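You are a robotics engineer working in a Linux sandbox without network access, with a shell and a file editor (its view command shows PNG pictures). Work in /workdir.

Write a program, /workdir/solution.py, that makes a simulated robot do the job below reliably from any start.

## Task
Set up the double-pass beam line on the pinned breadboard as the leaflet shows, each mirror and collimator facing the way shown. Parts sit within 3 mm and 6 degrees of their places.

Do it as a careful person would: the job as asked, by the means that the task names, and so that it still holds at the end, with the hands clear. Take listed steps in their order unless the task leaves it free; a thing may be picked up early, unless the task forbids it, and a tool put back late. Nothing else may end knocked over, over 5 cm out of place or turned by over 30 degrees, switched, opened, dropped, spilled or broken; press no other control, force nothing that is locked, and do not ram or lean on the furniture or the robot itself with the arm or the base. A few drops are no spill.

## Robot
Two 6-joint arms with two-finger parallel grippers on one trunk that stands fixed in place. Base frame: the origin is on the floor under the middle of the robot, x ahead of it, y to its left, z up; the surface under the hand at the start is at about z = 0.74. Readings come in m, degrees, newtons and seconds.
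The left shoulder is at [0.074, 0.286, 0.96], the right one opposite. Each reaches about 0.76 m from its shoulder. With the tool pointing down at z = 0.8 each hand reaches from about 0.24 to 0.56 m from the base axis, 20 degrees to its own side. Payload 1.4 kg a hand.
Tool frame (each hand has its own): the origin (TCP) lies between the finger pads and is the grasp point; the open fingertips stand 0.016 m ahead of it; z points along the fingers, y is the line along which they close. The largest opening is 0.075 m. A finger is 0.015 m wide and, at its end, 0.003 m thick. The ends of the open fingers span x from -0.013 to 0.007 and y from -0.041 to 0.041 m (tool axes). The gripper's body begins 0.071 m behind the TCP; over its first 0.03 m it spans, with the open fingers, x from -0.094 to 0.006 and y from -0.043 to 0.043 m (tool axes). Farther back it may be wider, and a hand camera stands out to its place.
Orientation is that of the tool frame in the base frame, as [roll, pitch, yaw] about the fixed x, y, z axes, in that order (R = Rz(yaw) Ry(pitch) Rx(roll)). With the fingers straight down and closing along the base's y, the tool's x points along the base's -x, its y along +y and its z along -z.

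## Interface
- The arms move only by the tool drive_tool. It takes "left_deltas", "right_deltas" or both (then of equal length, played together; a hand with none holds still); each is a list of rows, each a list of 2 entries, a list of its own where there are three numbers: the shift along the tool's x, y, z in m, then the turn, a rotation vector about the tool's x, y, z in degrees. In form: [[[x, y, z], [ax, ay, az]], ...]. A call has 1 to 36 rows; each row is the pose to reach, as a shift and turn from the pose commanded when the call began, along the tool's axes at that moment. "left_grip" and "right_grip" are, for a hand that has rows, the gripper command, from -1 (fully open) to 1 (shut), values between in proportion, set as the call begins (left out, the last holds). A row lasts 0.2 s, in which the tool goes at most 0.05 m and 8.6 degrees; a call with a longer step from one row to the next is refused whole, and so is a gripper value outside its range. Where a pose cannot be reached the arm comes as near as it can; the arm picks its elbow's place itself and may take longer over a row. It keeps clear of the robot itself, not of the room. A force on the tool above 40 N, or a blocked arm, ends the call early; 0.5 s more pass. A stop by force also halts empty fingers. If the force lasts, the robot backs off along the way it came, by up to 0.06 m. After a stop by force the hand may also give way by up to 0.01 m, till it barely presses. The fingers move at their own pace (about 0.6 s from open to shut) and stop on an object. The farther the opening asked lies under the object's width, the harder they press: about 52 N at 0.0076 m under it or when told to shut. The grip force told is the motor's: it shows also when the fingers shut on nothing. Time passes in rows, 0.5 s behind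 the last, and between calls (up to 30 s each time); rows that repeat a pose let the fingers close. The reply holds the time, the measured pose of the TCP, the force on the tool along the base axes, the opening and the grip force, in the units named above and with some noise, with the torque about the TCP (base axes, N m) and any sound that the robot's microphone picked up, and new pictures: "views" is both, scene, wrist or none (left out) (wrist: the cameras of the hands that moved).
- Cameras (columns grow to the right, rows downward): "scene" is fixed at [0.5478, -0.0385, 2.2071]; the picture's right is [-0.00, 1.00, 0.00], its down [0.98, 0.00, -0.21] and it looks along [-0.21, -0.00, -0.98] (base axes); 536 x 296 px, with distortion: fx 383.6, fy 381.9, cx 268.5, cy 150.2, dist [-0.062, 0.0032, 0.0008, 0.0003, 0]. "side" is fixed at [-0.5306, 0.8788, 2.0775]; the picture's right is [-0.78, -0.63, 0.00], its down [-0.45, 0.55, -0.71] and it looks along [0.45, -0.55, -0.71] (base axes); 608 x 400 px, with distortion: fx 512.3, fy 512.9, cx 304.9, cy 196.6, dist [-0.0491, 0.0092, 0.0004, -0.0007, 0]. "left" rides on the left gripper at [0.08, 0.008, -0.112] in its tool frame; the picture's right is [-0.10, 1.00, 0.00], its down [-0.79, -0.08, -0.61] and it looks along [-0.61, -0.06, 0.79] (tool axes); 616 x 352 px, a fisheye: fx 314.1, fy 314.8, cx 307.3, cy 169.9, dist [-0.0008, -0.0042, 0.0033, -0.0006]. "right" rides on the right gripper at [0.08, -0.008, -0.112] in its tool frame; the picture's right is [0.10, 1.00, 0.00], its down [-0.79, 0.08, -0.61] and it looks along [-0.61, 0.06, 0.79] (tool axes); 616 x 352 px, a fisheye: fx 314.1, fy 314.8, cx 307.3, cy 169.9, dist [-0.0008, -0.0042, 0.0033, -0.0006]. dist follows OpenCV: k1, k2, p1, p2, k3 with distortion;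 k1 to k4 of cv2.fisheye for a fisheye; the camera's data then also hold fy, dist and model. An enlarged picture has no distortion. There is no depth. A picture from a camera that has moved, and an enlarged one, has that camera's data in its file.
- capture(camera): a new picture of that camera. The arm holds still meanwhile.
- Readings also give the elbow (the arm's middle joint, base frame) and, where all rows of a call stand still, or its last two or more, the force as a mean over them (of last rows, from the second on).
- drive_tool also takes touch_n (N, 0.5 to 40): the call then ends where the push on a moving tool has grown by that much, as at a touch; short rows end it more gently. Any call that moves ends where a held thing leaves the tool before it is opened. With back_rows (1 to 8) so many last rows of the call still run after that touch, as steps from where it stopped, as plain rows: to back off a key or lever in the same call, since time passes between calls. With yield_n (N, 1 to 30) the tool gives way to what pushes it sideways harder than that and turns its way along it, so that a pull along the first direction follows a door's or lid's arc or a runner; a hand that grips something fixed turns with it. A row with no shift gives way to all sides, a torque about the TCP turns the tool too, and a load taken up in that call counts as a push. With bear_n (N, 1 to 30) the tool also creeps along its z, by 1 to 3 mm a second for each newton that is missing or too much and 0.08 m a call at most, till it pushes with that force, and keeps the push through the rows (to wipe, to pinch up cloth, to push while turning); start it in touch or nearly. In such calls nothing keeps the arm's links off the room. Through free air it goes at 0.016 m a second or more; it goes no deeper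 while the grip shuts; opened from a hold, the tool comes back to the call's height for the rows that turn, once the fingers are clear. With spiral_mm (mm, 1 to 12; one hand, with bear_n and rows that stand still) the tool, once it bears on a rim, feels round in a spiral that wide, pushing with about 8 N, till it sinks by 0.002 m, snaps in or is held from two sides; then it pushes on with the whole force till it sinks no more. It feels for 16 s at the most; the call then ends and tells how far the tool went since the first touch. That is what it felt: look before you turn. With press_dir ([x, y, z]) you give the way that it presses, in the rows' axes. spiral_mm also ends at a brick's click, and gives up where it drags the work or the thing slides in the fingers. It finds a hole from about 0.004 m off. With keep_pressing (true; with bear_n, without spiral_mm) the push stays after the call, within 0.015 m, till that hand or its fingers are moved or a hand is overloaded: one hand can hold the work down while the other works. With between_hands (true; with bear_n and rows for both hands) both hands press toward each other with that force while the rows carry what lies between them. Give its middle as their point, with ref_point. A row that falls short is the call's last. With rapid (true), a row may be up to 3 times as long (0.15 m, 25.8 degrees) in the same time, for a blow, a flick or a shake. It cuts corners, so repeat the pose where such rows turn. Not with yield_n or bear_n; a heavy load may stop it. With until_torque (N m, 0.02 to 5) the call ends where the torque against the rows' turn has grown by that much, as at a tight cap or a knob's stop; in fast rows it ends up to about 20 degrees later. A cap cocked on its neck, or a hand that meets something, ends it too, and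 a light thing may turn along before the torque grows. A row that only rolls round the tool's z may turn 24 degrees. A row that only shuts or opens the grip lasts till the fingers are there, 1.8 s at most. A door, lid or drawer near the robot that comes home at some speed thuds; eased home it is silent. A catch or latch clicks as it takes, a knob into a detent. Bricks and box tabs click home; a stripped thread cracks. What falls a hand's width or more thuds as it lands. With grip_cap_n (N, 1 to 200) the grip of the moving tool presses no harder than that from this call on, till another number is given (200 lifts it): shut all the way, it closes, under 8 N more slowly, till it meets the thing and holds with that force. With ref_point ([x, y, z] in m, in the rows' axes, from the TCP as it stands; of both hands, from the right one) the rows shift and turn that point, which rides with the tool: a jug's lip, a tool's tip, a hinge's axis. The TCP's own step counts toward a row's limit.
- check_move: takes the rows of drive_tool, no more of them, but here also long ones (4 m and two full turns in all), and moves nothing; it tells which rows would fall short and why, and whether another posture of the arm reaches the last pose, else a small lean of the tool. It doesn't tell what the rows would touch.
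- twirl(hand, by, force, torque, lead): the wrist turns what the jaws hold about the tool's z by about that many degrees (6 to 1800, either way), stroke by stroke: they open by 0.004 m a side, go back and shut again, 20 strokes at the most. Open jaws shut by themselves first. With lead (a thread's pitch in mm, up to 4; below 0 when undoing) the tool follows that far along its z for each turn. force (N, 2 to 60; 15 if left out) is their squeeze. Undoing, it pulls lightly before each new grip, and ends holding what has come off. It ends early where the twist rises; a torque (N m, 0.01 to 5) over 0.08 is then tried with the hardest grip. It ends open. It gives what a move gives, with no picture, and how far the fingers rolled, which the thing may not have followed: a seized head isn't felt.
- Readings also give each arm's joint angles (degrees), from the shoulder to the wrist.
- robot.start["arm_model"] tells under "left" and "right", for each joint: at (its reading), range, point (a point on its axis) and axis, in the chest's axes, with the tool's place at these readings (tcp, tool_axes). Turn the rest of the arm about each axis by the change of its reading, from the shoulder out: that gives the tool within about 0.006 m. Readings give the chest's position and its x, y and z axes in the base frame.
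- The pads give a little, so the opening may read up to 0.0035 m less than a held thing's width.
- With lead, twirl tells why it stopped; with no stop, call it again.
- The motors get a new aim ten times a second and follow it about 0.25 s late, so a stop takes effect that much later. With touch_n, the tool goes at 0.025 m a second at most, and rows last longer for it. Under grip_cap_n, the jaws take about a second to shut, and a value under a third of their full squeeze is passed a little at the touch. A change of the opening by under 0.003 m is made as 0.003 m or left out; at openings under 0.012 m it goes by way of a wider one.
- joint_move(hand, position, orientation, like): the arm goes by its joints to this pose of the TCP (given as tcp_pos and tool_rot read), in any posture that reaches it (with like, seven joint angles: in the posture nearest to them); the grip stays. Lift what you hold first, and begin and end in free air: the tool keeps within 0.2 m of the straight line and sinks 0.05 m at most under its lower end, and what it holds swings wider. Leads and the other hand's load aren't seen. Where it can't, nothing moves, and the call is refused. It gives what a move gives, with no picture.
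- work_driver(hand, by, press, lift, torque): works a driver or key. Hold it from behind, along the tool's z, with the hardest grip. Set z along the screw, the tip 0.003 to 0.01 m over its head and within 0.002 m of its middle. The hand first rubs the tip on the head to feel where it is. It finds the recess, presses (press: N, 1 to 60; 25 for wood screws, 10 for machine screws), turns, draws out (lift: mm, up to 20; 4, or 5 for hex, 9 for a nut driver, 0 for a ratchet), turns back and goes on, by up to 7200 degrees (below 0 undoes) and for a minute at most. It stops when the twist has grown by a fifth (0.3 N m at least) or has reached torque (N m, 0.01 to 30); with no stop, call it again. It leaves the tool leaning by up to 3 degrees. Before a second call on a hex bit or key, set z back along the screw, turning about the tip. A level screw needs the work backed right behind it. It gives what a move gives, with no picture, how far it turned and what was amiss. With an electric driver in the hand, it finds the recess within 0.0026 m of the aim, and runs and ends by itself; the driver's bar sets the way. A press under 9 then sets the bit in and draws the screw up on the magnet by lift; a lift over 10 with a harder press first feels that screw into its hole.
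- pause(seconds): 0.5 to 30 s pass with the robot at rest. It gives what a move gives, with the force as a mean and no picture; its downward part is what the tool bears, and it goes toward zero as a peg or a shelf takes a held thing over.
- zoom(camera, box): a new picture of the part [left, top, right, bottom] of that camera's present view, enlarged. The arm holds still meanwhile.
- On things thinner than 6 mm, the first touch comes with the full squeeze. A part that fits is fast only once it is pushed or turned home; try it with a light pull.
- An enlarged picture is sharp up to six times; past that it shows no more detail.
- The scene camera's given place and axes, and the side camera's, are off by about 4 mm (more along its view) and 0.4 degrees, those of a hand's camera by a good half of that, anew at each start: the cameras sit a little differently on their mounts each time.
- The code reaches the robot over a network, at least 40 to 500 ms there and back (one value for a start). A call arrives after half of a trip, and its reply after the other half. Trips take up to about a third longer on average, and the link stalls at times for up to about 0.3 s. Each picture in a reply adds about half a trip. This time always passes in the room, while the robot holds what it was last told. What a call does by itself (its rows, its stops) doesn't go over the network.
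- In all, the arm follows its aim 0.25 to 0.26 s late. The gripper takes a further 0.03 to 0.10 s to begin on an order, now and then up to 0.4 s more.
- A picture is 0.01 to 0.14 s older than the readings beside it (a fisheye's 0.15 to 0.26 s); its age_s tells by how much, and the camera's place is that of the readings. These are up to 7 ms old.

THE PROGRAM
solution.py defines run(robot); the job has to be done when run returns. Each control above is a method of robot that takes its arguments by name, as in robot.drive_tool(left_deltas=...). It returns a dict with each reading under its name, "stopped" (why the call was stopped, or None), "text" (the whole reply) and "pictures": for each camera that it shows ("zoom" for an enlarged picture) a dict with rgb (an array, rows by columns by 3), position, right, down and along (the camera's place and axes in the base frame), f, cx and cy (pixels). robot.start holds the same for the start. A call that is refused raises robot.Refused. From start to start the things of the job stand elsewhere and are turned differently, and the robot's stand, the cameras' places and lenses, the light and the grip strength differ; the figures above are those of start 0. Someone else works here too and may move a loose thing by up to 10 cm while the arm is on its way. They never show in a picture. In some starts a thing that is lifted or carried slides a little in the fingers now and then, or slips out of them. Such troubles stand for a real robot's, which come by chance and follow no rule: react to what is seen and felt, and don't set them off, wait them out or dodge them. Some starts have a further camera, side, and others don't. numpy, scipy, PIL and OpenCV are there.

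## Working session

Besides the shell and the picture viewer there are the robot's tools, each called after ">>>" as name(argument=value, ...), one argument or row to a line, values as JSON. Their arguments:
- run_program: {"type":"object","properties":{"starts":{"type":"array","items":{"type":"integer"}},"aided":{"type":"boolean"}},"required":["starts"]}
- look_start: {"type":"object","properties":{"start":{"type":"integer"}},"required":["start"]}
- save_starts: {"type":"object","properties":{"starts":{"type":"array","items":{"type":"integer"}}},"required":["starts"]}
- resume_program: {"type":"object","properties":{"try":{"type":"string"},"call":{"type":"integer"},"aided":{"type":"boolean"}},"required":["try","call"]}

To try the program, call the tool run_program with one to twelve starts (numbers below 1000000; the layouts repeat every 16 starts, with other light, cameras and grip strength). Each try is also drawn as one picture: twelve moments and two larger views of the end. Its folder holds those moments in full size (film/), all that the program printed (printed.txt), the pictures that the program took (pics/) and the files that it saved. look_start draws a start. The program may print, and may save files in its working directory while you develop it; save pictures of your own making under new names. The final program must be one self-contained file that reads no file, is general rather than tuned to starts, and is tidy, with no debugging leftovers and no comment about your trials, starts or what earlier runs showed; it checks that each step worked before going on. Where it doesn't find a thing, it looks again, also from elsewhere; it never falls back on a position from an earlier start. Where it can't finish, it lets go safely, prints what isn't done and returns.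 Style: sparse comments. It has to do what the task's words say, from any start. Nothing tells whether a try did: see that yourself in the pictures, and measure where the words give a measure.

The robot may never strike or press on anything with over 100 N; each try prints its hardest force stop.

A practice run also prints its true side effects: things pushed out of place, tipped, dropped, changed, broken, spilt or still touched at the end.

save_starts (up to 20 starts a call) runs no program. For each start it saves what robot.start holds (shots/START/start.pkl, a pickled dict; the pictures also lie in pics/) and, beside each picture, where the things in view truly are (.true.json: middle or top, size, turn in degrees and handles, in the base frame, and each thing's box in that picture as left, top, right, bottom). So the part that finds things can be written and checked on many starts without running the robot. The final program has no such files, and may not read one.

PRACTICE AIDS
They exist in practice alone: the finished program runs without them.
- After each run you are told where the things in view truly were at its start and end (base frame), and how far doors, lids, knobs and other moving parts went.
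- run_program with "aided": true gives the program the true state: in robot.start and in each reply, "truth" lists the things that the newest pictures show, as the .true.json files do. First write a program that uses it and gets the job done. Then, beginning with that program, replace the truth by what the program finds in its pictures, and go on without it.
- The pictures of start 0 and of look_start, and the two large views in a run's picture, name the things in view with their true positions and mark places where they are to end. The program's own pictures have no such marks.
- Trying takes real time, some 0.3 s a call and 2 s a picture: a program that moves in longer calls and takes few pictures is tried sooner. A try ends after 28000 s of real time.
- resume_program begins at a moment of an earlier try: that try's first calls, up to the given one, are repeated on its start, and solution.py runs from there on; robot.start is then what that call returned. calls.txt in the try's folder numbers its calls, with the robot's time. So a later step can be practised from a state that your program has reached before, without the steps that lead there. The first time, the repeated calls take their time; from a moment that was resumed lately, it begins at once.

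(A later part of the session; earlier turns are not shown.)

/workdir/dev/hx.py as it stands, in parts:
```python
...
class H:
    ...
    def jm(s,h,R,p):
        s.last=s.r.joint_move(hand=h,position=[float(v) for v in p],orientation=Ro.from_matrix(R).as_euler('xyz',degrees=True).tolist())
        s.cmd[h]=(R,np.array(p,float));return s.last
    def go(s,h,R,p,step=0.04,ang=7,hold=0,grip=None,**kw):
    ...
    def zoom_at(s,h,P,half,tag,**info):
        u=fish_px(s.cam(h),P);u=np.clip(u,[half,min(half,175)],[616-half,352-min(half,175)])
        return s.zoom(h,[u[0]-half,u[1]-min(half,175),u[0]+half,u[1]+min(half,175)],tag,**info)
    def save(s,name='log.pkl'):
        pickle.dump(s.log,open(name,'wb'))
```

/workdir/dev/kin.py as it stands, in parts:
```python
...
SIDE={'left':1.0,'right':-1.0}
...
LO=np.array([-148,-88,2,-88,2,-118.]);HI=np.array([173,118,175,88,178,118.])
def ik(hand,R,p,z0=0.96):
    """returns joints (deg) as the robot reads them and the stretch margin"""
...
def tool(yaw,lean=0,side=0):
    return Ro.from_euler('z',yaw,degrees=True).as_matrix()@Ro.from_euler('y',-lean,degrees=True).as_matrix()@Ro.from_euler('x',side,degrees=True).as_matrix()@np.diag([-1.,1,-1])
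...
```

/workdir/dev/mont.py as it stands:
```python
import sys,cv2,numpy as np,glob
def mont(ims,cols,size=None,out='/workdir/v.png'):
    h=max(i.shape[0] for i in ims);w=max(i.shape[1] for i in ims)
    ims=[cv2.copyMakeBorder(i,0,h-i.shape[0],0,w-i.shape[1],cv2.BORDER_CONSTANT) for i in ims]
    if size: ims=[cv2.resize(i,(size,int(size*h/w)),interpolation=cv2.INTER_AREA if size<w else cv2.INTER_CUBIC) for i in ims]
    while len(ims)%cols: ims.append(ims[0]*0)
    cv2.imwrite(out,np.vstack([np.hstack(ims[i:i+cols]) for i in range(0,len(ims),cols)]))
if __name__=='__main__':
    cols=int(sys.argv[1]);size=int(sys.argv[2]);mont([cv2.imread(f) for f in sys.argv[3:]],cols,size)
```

View /workdir/v.png

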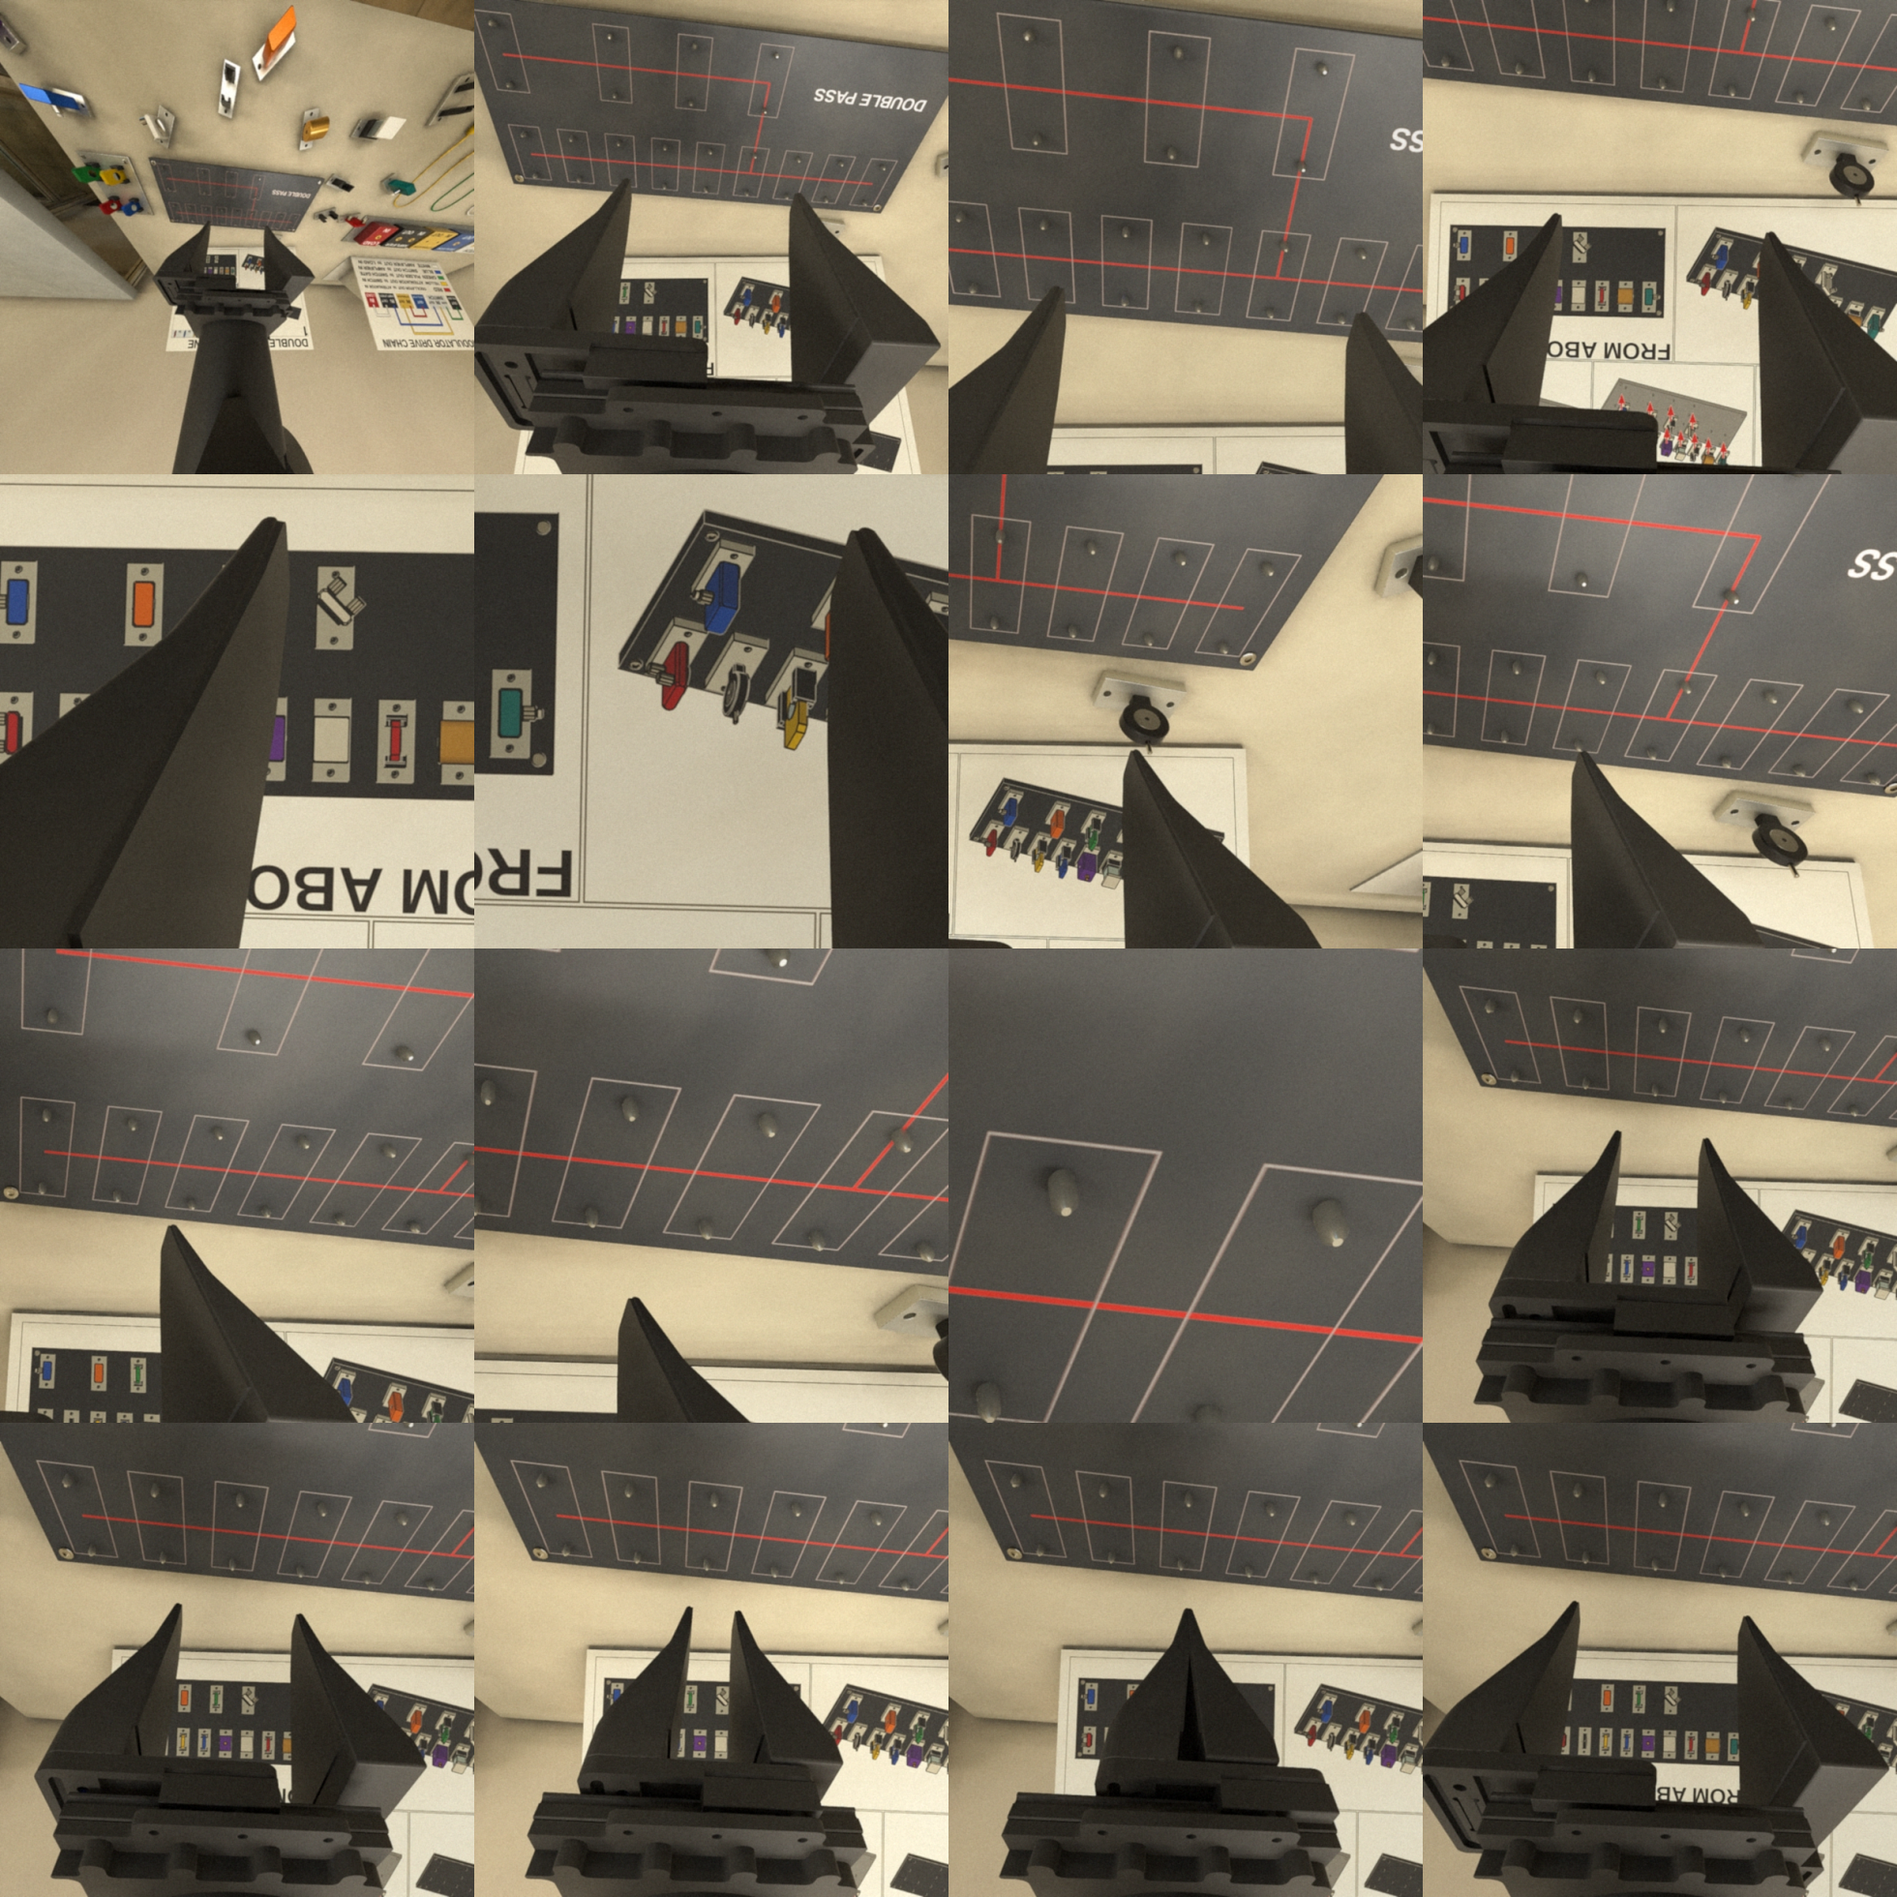

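```bash
cd /workdir/dev; cat >> hx.py <<'E'
def ok(h,R,p,m=0.02,a=4):
    q,mg=ik(h,R,np.asarray(p,float));return mg>m and np.all(q>LO+a) and np.all(q<HI-a)
def wrap(a): return (a+180)%360-180
E
cat > ../solution.py <<'E'
import sys; sys.path.insert(0,'/workdir/dev')
from hx import *
def run(robot):
    x=H(robot)
    T=robot.start['truth']
    park={'left':[0.3,0.45,0.95],'right':[0.3,-0.45,0.95]}
    for h in SIDE: x.jm(h,tool(0),park[h])
    for h in SIDE:
        for t in T:
            c=np.array(t['centre'])
            if (c[1]>0)!=(h=='left') or c[0]>0.58: continue
            if 'plate' in t['name'] or 'lens' in t['name']:
                if 'half' in t['name']: continue
            n=0
            for dy in [90,-90,0,180,40,-140,140,-40]:
                yaw=wrap(t['yaw']+dy)
                for lean,back in [(0,0.0),(12,0),(-12,0),(24,0)]:
                    R=tool(yaw,lean)
                    p=c+[0,0,0.065]-Ro.from_euler('z',yaw,degrees=True).apply([0.025,0,0])
                    if ok(h,R,p) and abs(yaw)<125: break
                else: continue
                R0,p0=x.cmd[h]
                x.jm(h,R,p+[0,0,0.06])
                x.go(h,R,p,hold=1)
                x.zoom_at(h,c,75,t['name'],thing=t,dy=dy,lean=lean)
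                x.go(h,R,p+[0,0,0.06])
        if h=='right':
            for p,l in [([0.50,-0.20,0.92],35),([0.50,-0.10,0.92],35),([0.46,-0.14,0.95],45)]:
                x.jm(h,tool(0,l),p)
                for P in [[0.67,-0.15,0.78],[0.67,-0.0,0.78],[0.71,-0.15,0.87],[0.71,-0.05,0.87]]:
                    x.zoom_at(h,P,70,'leaf')
        x.jm(h,tool(0),park[h])
    x.save()
E
```

```text
(no output)
```

>>> run_program(
  starts=[0],
  aided=true,
)

```text
start 0: the program ran to its end; ended at 288 s after 315 calls; force stops 0; side effects: none; picture: runs/006_start0/film.png
truly, at the start (base frame, m): input collimator middle [0.378, 0.308, 0.763], turned 151.0 degrees; isolator middle [0.306, 0.056, 0.762], turned -73.0 degrees; splitter block middle [0.293, 0.169, 0.762], turned 0.0 degrees; modulator middle [0.245, -0.396, 0.766], turned -67.0 degrees; iris mount middle [0.57, 0.077, 0.767], turned -5.0 degrees; end mirror middle [0.472, 0.277, 0.763], turned -162.0 degrees; folding mirror middle [0.329, -0.214, 0.763], turned 61.0 degrees; shutter block middle [0.235, -0.036, 0.763], turned -138.0 degrees; output collimator middle [0.319, -0.357, 0.763], turned 174.0 degrees; slotted holder middle [0.385, 0.176, 0.757], turned -15.0 degrees; slotted holder middle [0.467, 0.196, 0.757], turned -153.0 degrees; slotted holder middle [0.246, 0.275, 0.757], turned -73.0 degrees; slotted holder middle [0.277, -0.095, 0.757], turned 80.0 degrees; half-wave plate middle [0.489, -0.374, 0.77], turned -90.0 degrees; framed lens middle [0.489, -0.326, 0.77], turned -90.0 degrees; quarter-wave plate middle [0.417, -0.326, 0.77], turned -90.0 degrees
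truly, at the end (base frame, m): input collimator middle [0.378, 0.308, 0.763], turned 151.0 degrees; isolator middle [0.306, 0.056, 0.762], turned -73.0 degrees; splitter block middle [0.293, 0.169, 0.762], turned 0.0 degrees; modulator middle [0.245, -0.396, 0.766], turned -67.0 degrees; iris mount middle [0.57, 0.077, 0.767], turned -5.0 degrees; end mirror middle [0.472, 0.277, 0.763], turned -162.0 degrees; folding mirror middle [0.329, -0.214, 0.763], turned 61.0 degrees; shutter block middle [0.235, -0.036, 0.763], turned -138.0 degrees; output collimator middle [0.319, -0.357, 0.763], turned 174.0 degrees; slotted holder middle [0.385, 0.176, 0.757], turned -15.0 degrees; slotted holder middle [0.467, 0.196, 0.757], turned -153.0 degrees; slotted holder middle [0.246, 0.275, 0.757], turned -73.0 degrees; slotted holder middle [0.277, -0.095, 0.757], turned 80.0 degrees; half-wave plate middle [0.489, -0.374, 0.77], turned -90.0 degrees; framed lens middle [0.489, -0.326, 0.77], turned -90.0 degrees; quarter-wave plate middle [0.417, -0.326, 0.77], turned -90.0 degrees
ng mirror [229.  62. 379. 212.] 1213.7 321.9 445.8 0.77
zoom 50 folding mirror [225.  53. 375. 203.] 1203.1 339.0 483.1 0.69
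zoom 51 shutter block [231.  58. 381. 208.] 1209.5 313.2 462.1 0.76
zoom 52 shutter block [224.  53. 374. 203.] 1203.1 343.3 483.1 0.79
zoom 53 shutter block [225.  52. 375. 202.] 1203.1 339.0 487.4 1.01
zoom 54 shutter block [223.  59. 373. 209.] 1210.5 347.5 459.0 0.87
zoom 55 output collimator [231.  52. 381. 202.] 1204.2 313.5 486.7 0.85
zoom 56 output collimator [227.  57. 377. 207.] 1209.5 330.5 466.7 0.86
zoom 57 output collimator [228.  52. 378. 202.] 1203.1 326.1 487.1 0.79
zoom 58 output collimator [231.  56. 381. 206.] 1208.4 313.5 470.6 0.77
zoom 59 output collimator [228.  54. 378. 204.] 1205.2 326.1 478.8 0.86
zoom 60 slotted holder [224.  56. 374. 206.] 1207.4 343.4 471.0 0.82
zoom 61 slotted holder [227.  52. 377. 202.] 1203.1 330.4 487.1 0.76
zoom 62 slotted holder [226.  52. 376. 202.] 1203.1 334.7 487.4 0.76
zoom 63 slotted holder [231.  59. 381. 209.] 1210.5 313.5 458.2 0.86
zoom 64 slotted holder [226.  53. 376. 203.] 1204.2 335.0 482.9 0.76
zoom 65 framed lens [233.  51. 383. 201.] 1202.1 304.9 490.7 0.8
zoom 66 framed lens [224.  50. 374. 200.] 1201.0 343.2 495.6 0.81
zoom 67 framed lens [231.  53. 381. 203.] 1204.2 313.5 482.7 0.84
zoom 68 framed lens [226.  54. 376. 204.] 1205.2 334.8 479.1 0.85
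zoom 69 framed lens [231.  53. 381. 203.] 1204.2 313.5 482.7 0.85
zoom 70 quarter-wave plate [227.  51. 377. 201.] 1202.1 330.7 491.2 0.83
zoom 71 quarter-wave plate [228.  53. 378. 203.] 1204.2 326.4 482.9 0.81
zoom 72 quarter-wave plate [228.  56. 378. 206.] 1207.4 326.2 470.7 0.83
zoom 73 quarter-wave plate [226.  53. 376. 203.] 1204.2 335.0 482.9 0.85
zoom 74 quarter-wave plate [233.  54. 383. 204.] 1206.3 304.9 478.6 0.95
zoom 75 leaf [264.  50. 404. 190.] 1280.2 186.9 530.9 0.79
zoom 76 leaf [377.  71. 517. 211.] 1030.5 -233.1 427.5 0.8
zoom 77 leaf [252. 135. 392. 275.] 1303.2 240.9 150.0 0.75
zoom 78 leaf [331. 144. 471. 284.] 1163.5 -88.5 115.8 0.83
zoom 79 leaf [165.   5. 305. 145.] 1121.9 616.6 704.6 0.71
zoom 80 leaf [297.  16. 437. 156.] 1173.4 46.7 667.7 0.8
zoom 81 leaf [159.  92. 299. 232.] 1241.0 648.5 343.3 0.78
zoom 82 leaf [248.  98. 388. 238.] 1332.2 259.0 316.4 0.7
zoom 83 leaf [216.   0. 356. 140.] 1175.4 401.8 728.2 0.75
zoom 84 leaf [331.   6. 471. 146.] 1086.5 -82.7 698.1 0.79
zoom 85 leaf [210.  70. 350. 210.] 1300.7 431.6 443.0 0.77
zoom 86 leaf [287.  76. 427. 216.] 1281.4 85.1 416.0 0.77
```

```bash
cd /workdir/dev; python3 - <<'E'
import pickle,cv2,numpy as np
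from mont import mont
L=pickle.load(open('../runs/006_start0/log.pkl','rb'))
ims=[]
for i,e in enumerate(L):
    im=e['pic']['rgb'][:,:,::-1].copy()
    im=cv2.rotate(im,cv2.ROTATE_180)
    if e['tag']!='leaf': im=im[100:520,100:520].copy()
    cv2.putText(im,f"{i} {e['tag'][:9]} {e.get('dy','')}",(5,25),0,0.8,(0,0,0),2)
    ims.append(im)
n=[i for i,e in enumerate(L) if e['tag']!='leaf']
mont([ims[i] for i in n[:37]],7,280,'/workdir/v.png')
mont([ims[i] for i in n[37:]],7,280,'/workdir/v2.png')
mont([ims[i] for i in range(len(L)) if i not in n],4,480,'/workdir/v3.png')
E
```

```text
(no output)
```

View /workdir/v.png

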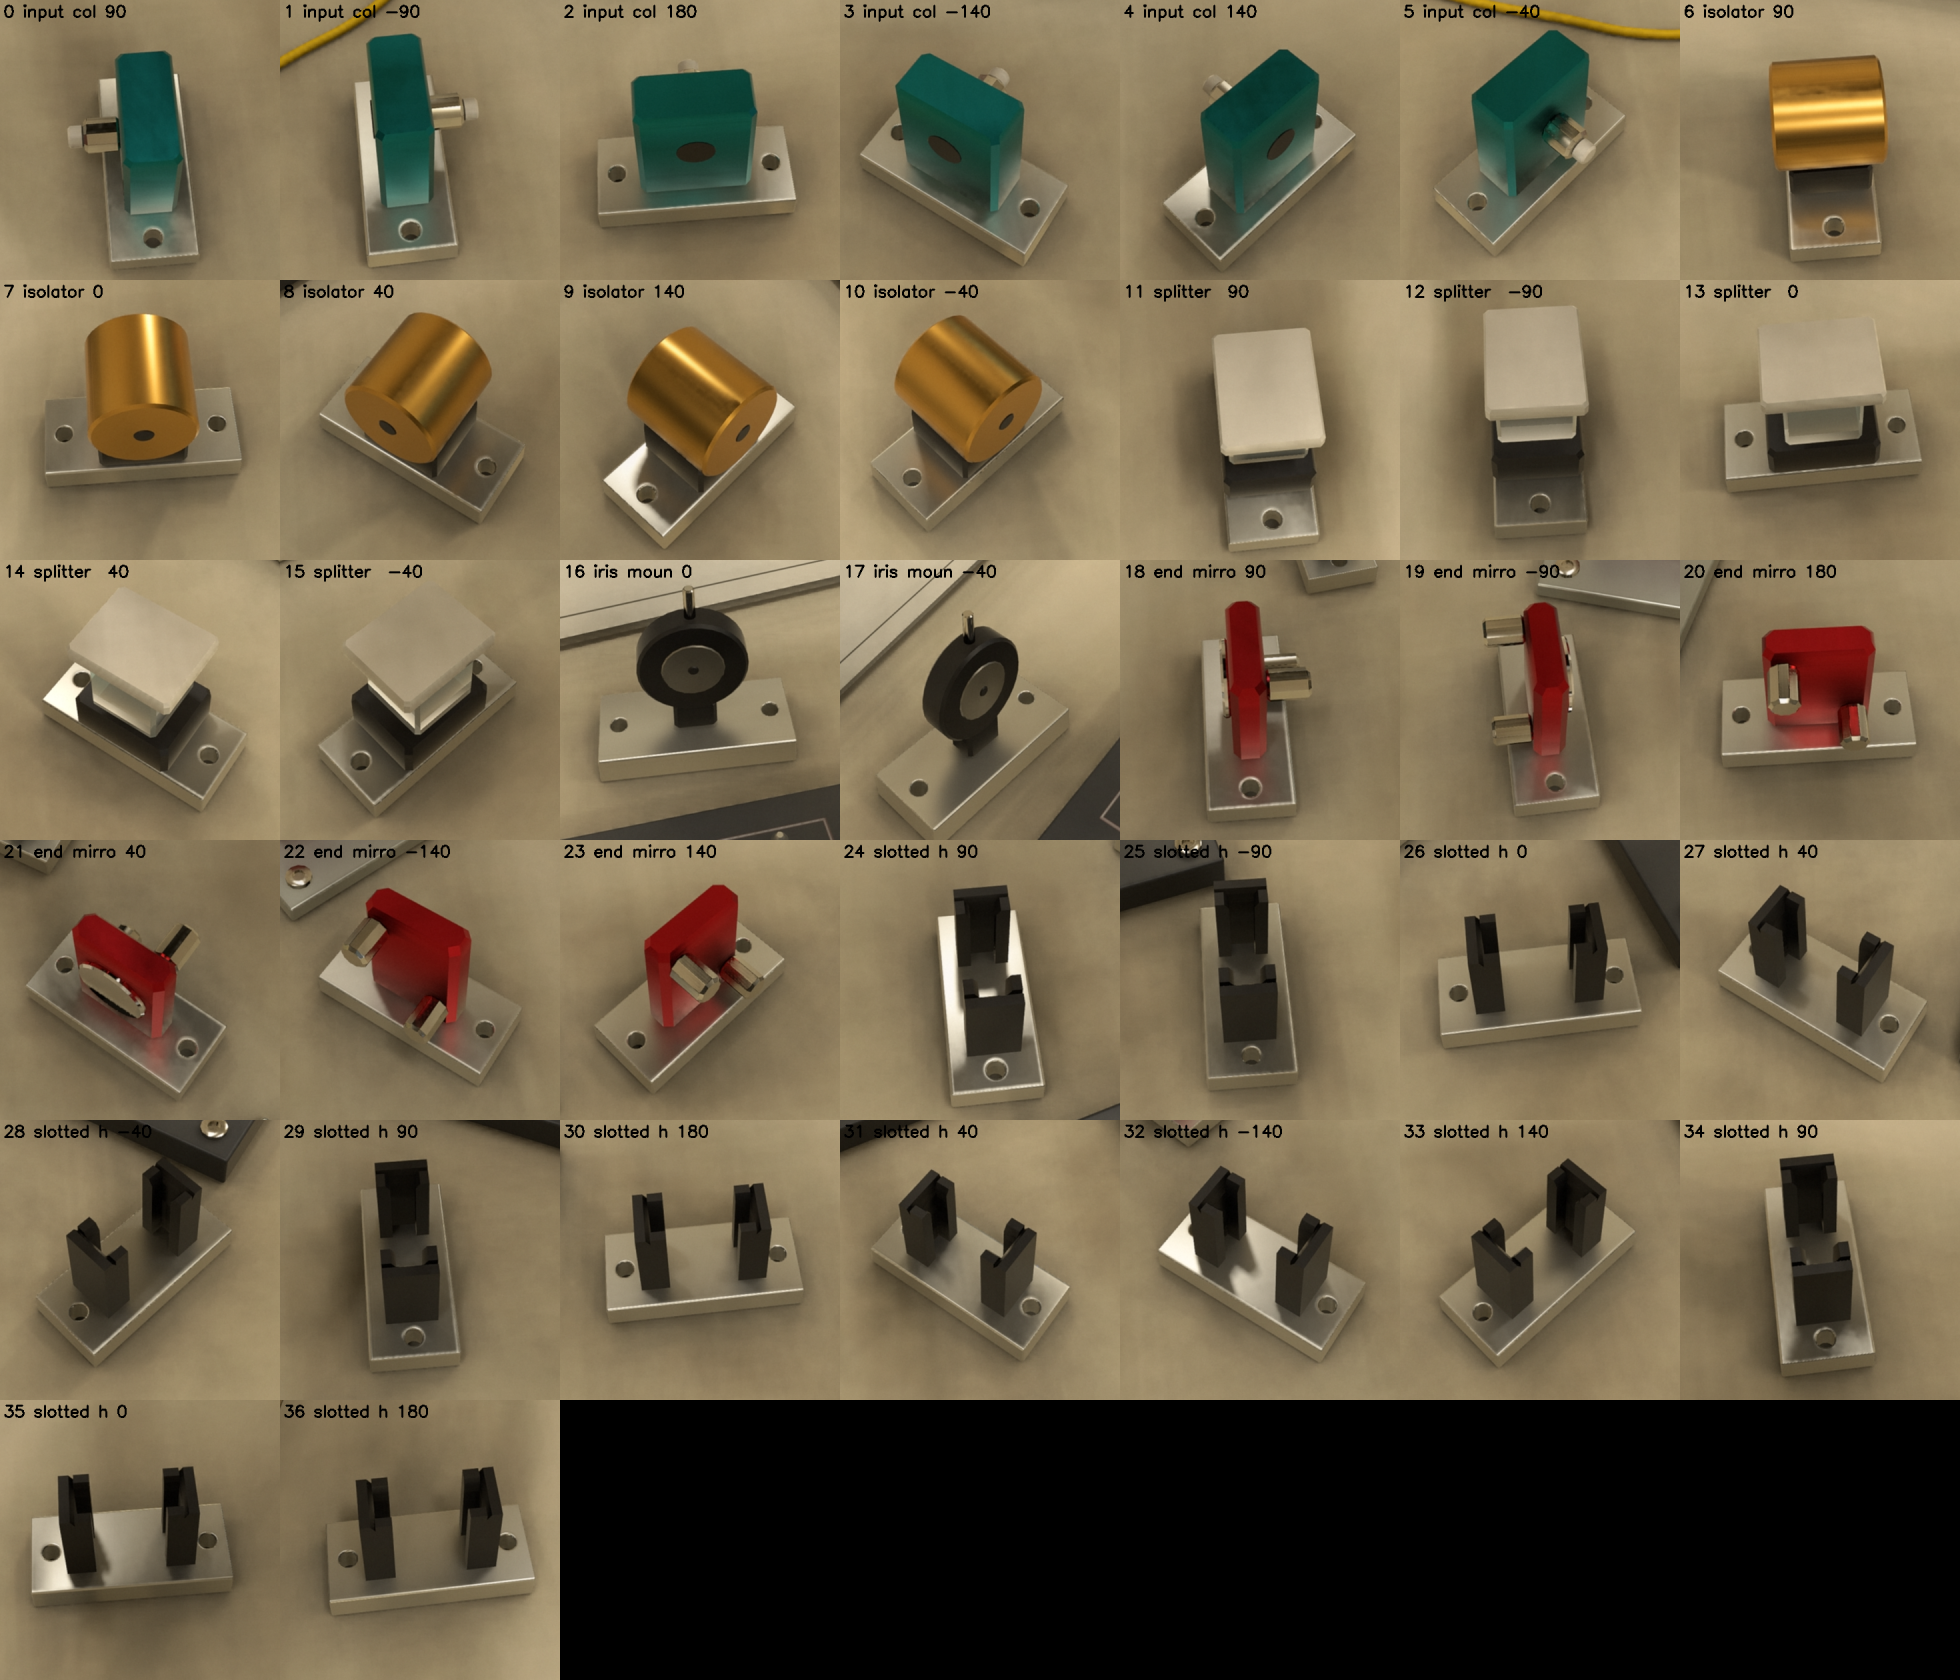

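View /workdir/v2.png

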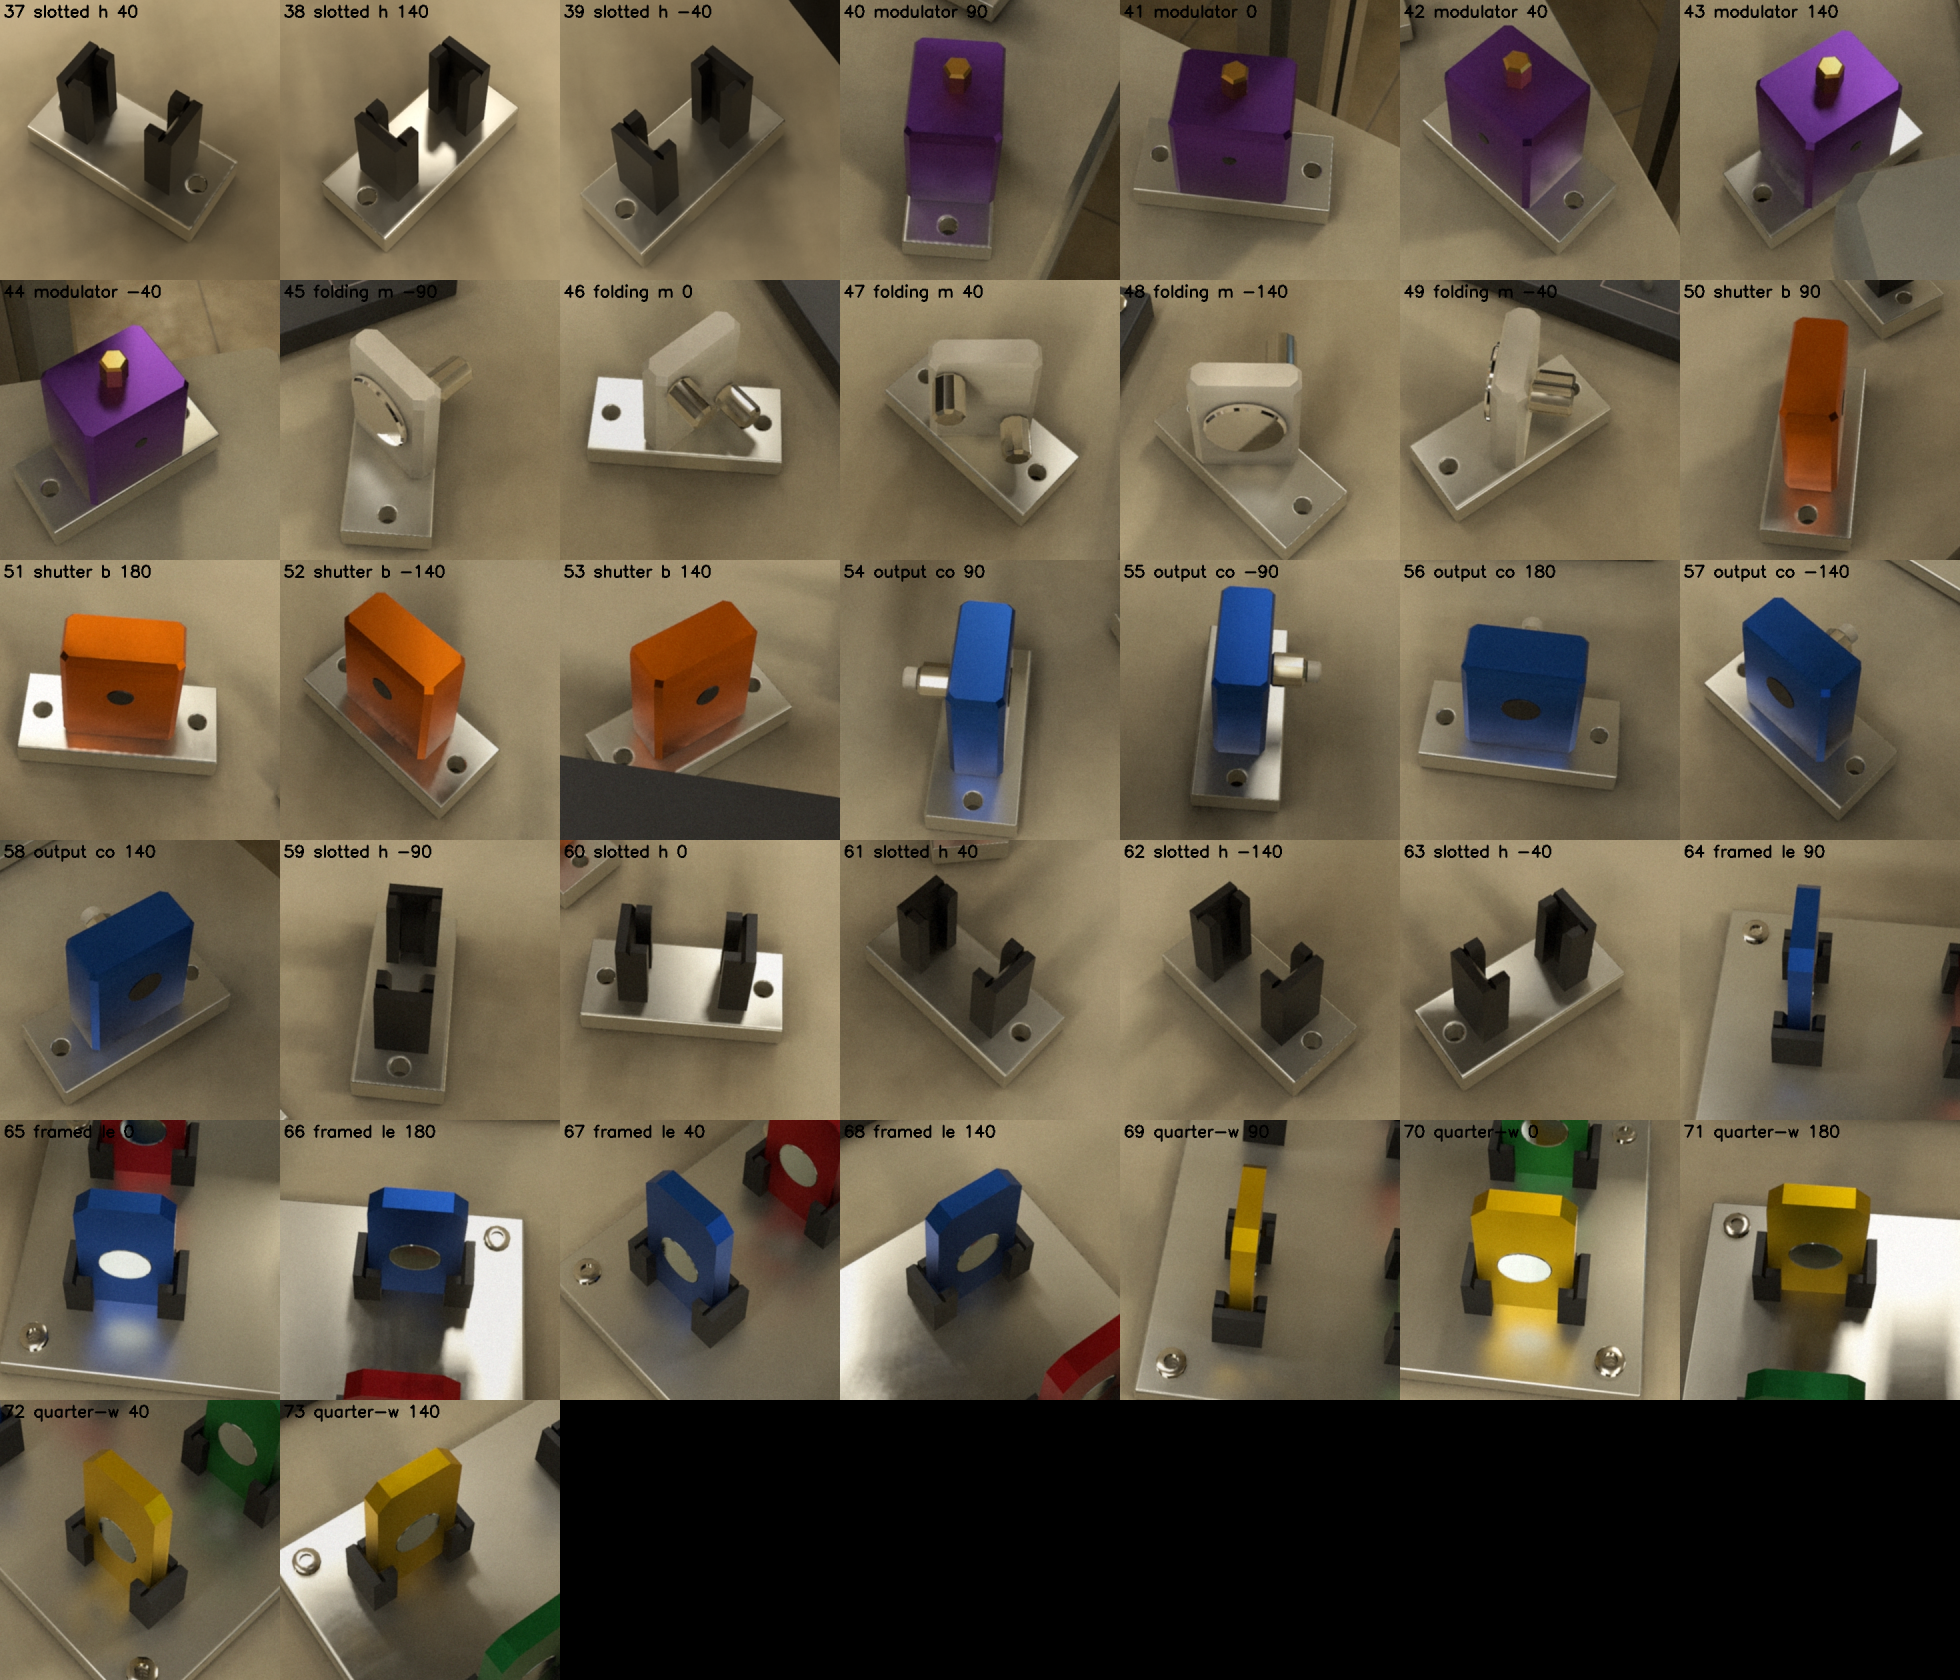

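View /workdir/v3.png

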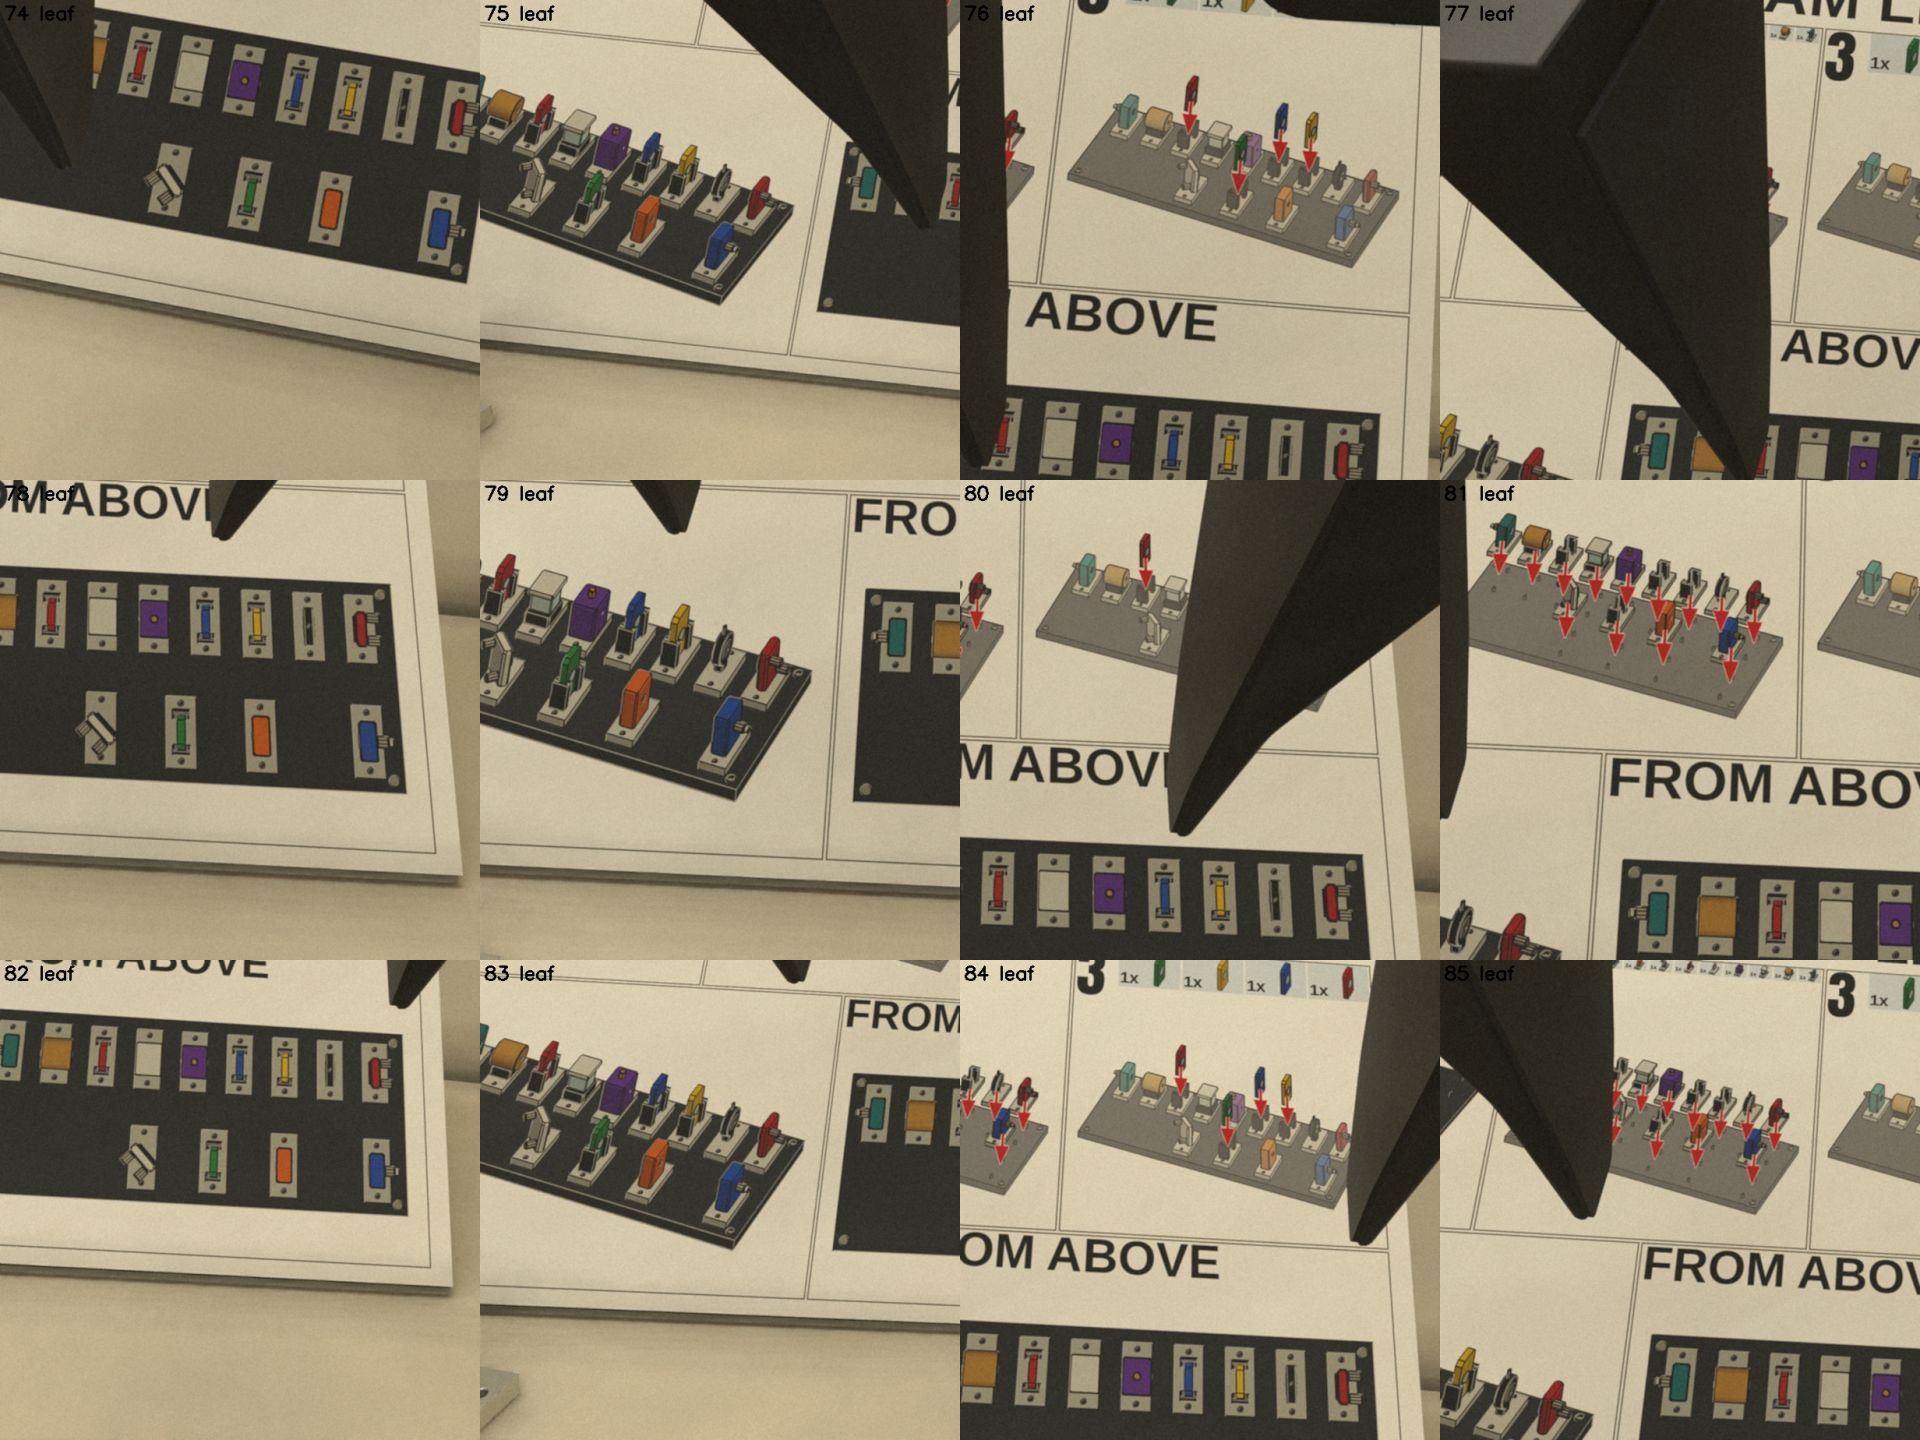

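```bash
cd /workdir/dev; python3 - <<'E'
import pickle,cv2,numpy as np
L=pickle.load(open('../runs/005_start0/log.pkl','rb'))
def rect(p,z,x0,x1,y0,y1,s):
    R=np.array([p['right'],p['down'],p['along']]);K=np.array([[p['f'],0,p['cx']],[0,p['f'],p['cy']],[0,0,1]])
    A=np.array([[0,-1/s,x1],[-1/s,0,y1],[0,0,z]]);A[:,2]-=p['position']
    return cv2.warpPerspective(p['rgb'][:,:,::-1],K@R@A,(int((y1-y0)*s),int((x1-x0)*s)),flags=cv2.WARP_INVERSE_MAP|cv2.INTER_CUBIC)
a=rect(L[1]['pic'],0.75,0.35,0.55,-0.29,0.15,4000)
cv2.imwrite('../v.png',a)
cv2.imwrite('../v2.png',cv2.resize(L[10]['pic']['rgb'][230:400,60:230,::-1],None,fx=4,fy=4,interpolation=cv2.INTER_CUBIC))
E
```

```text
(no output)
```

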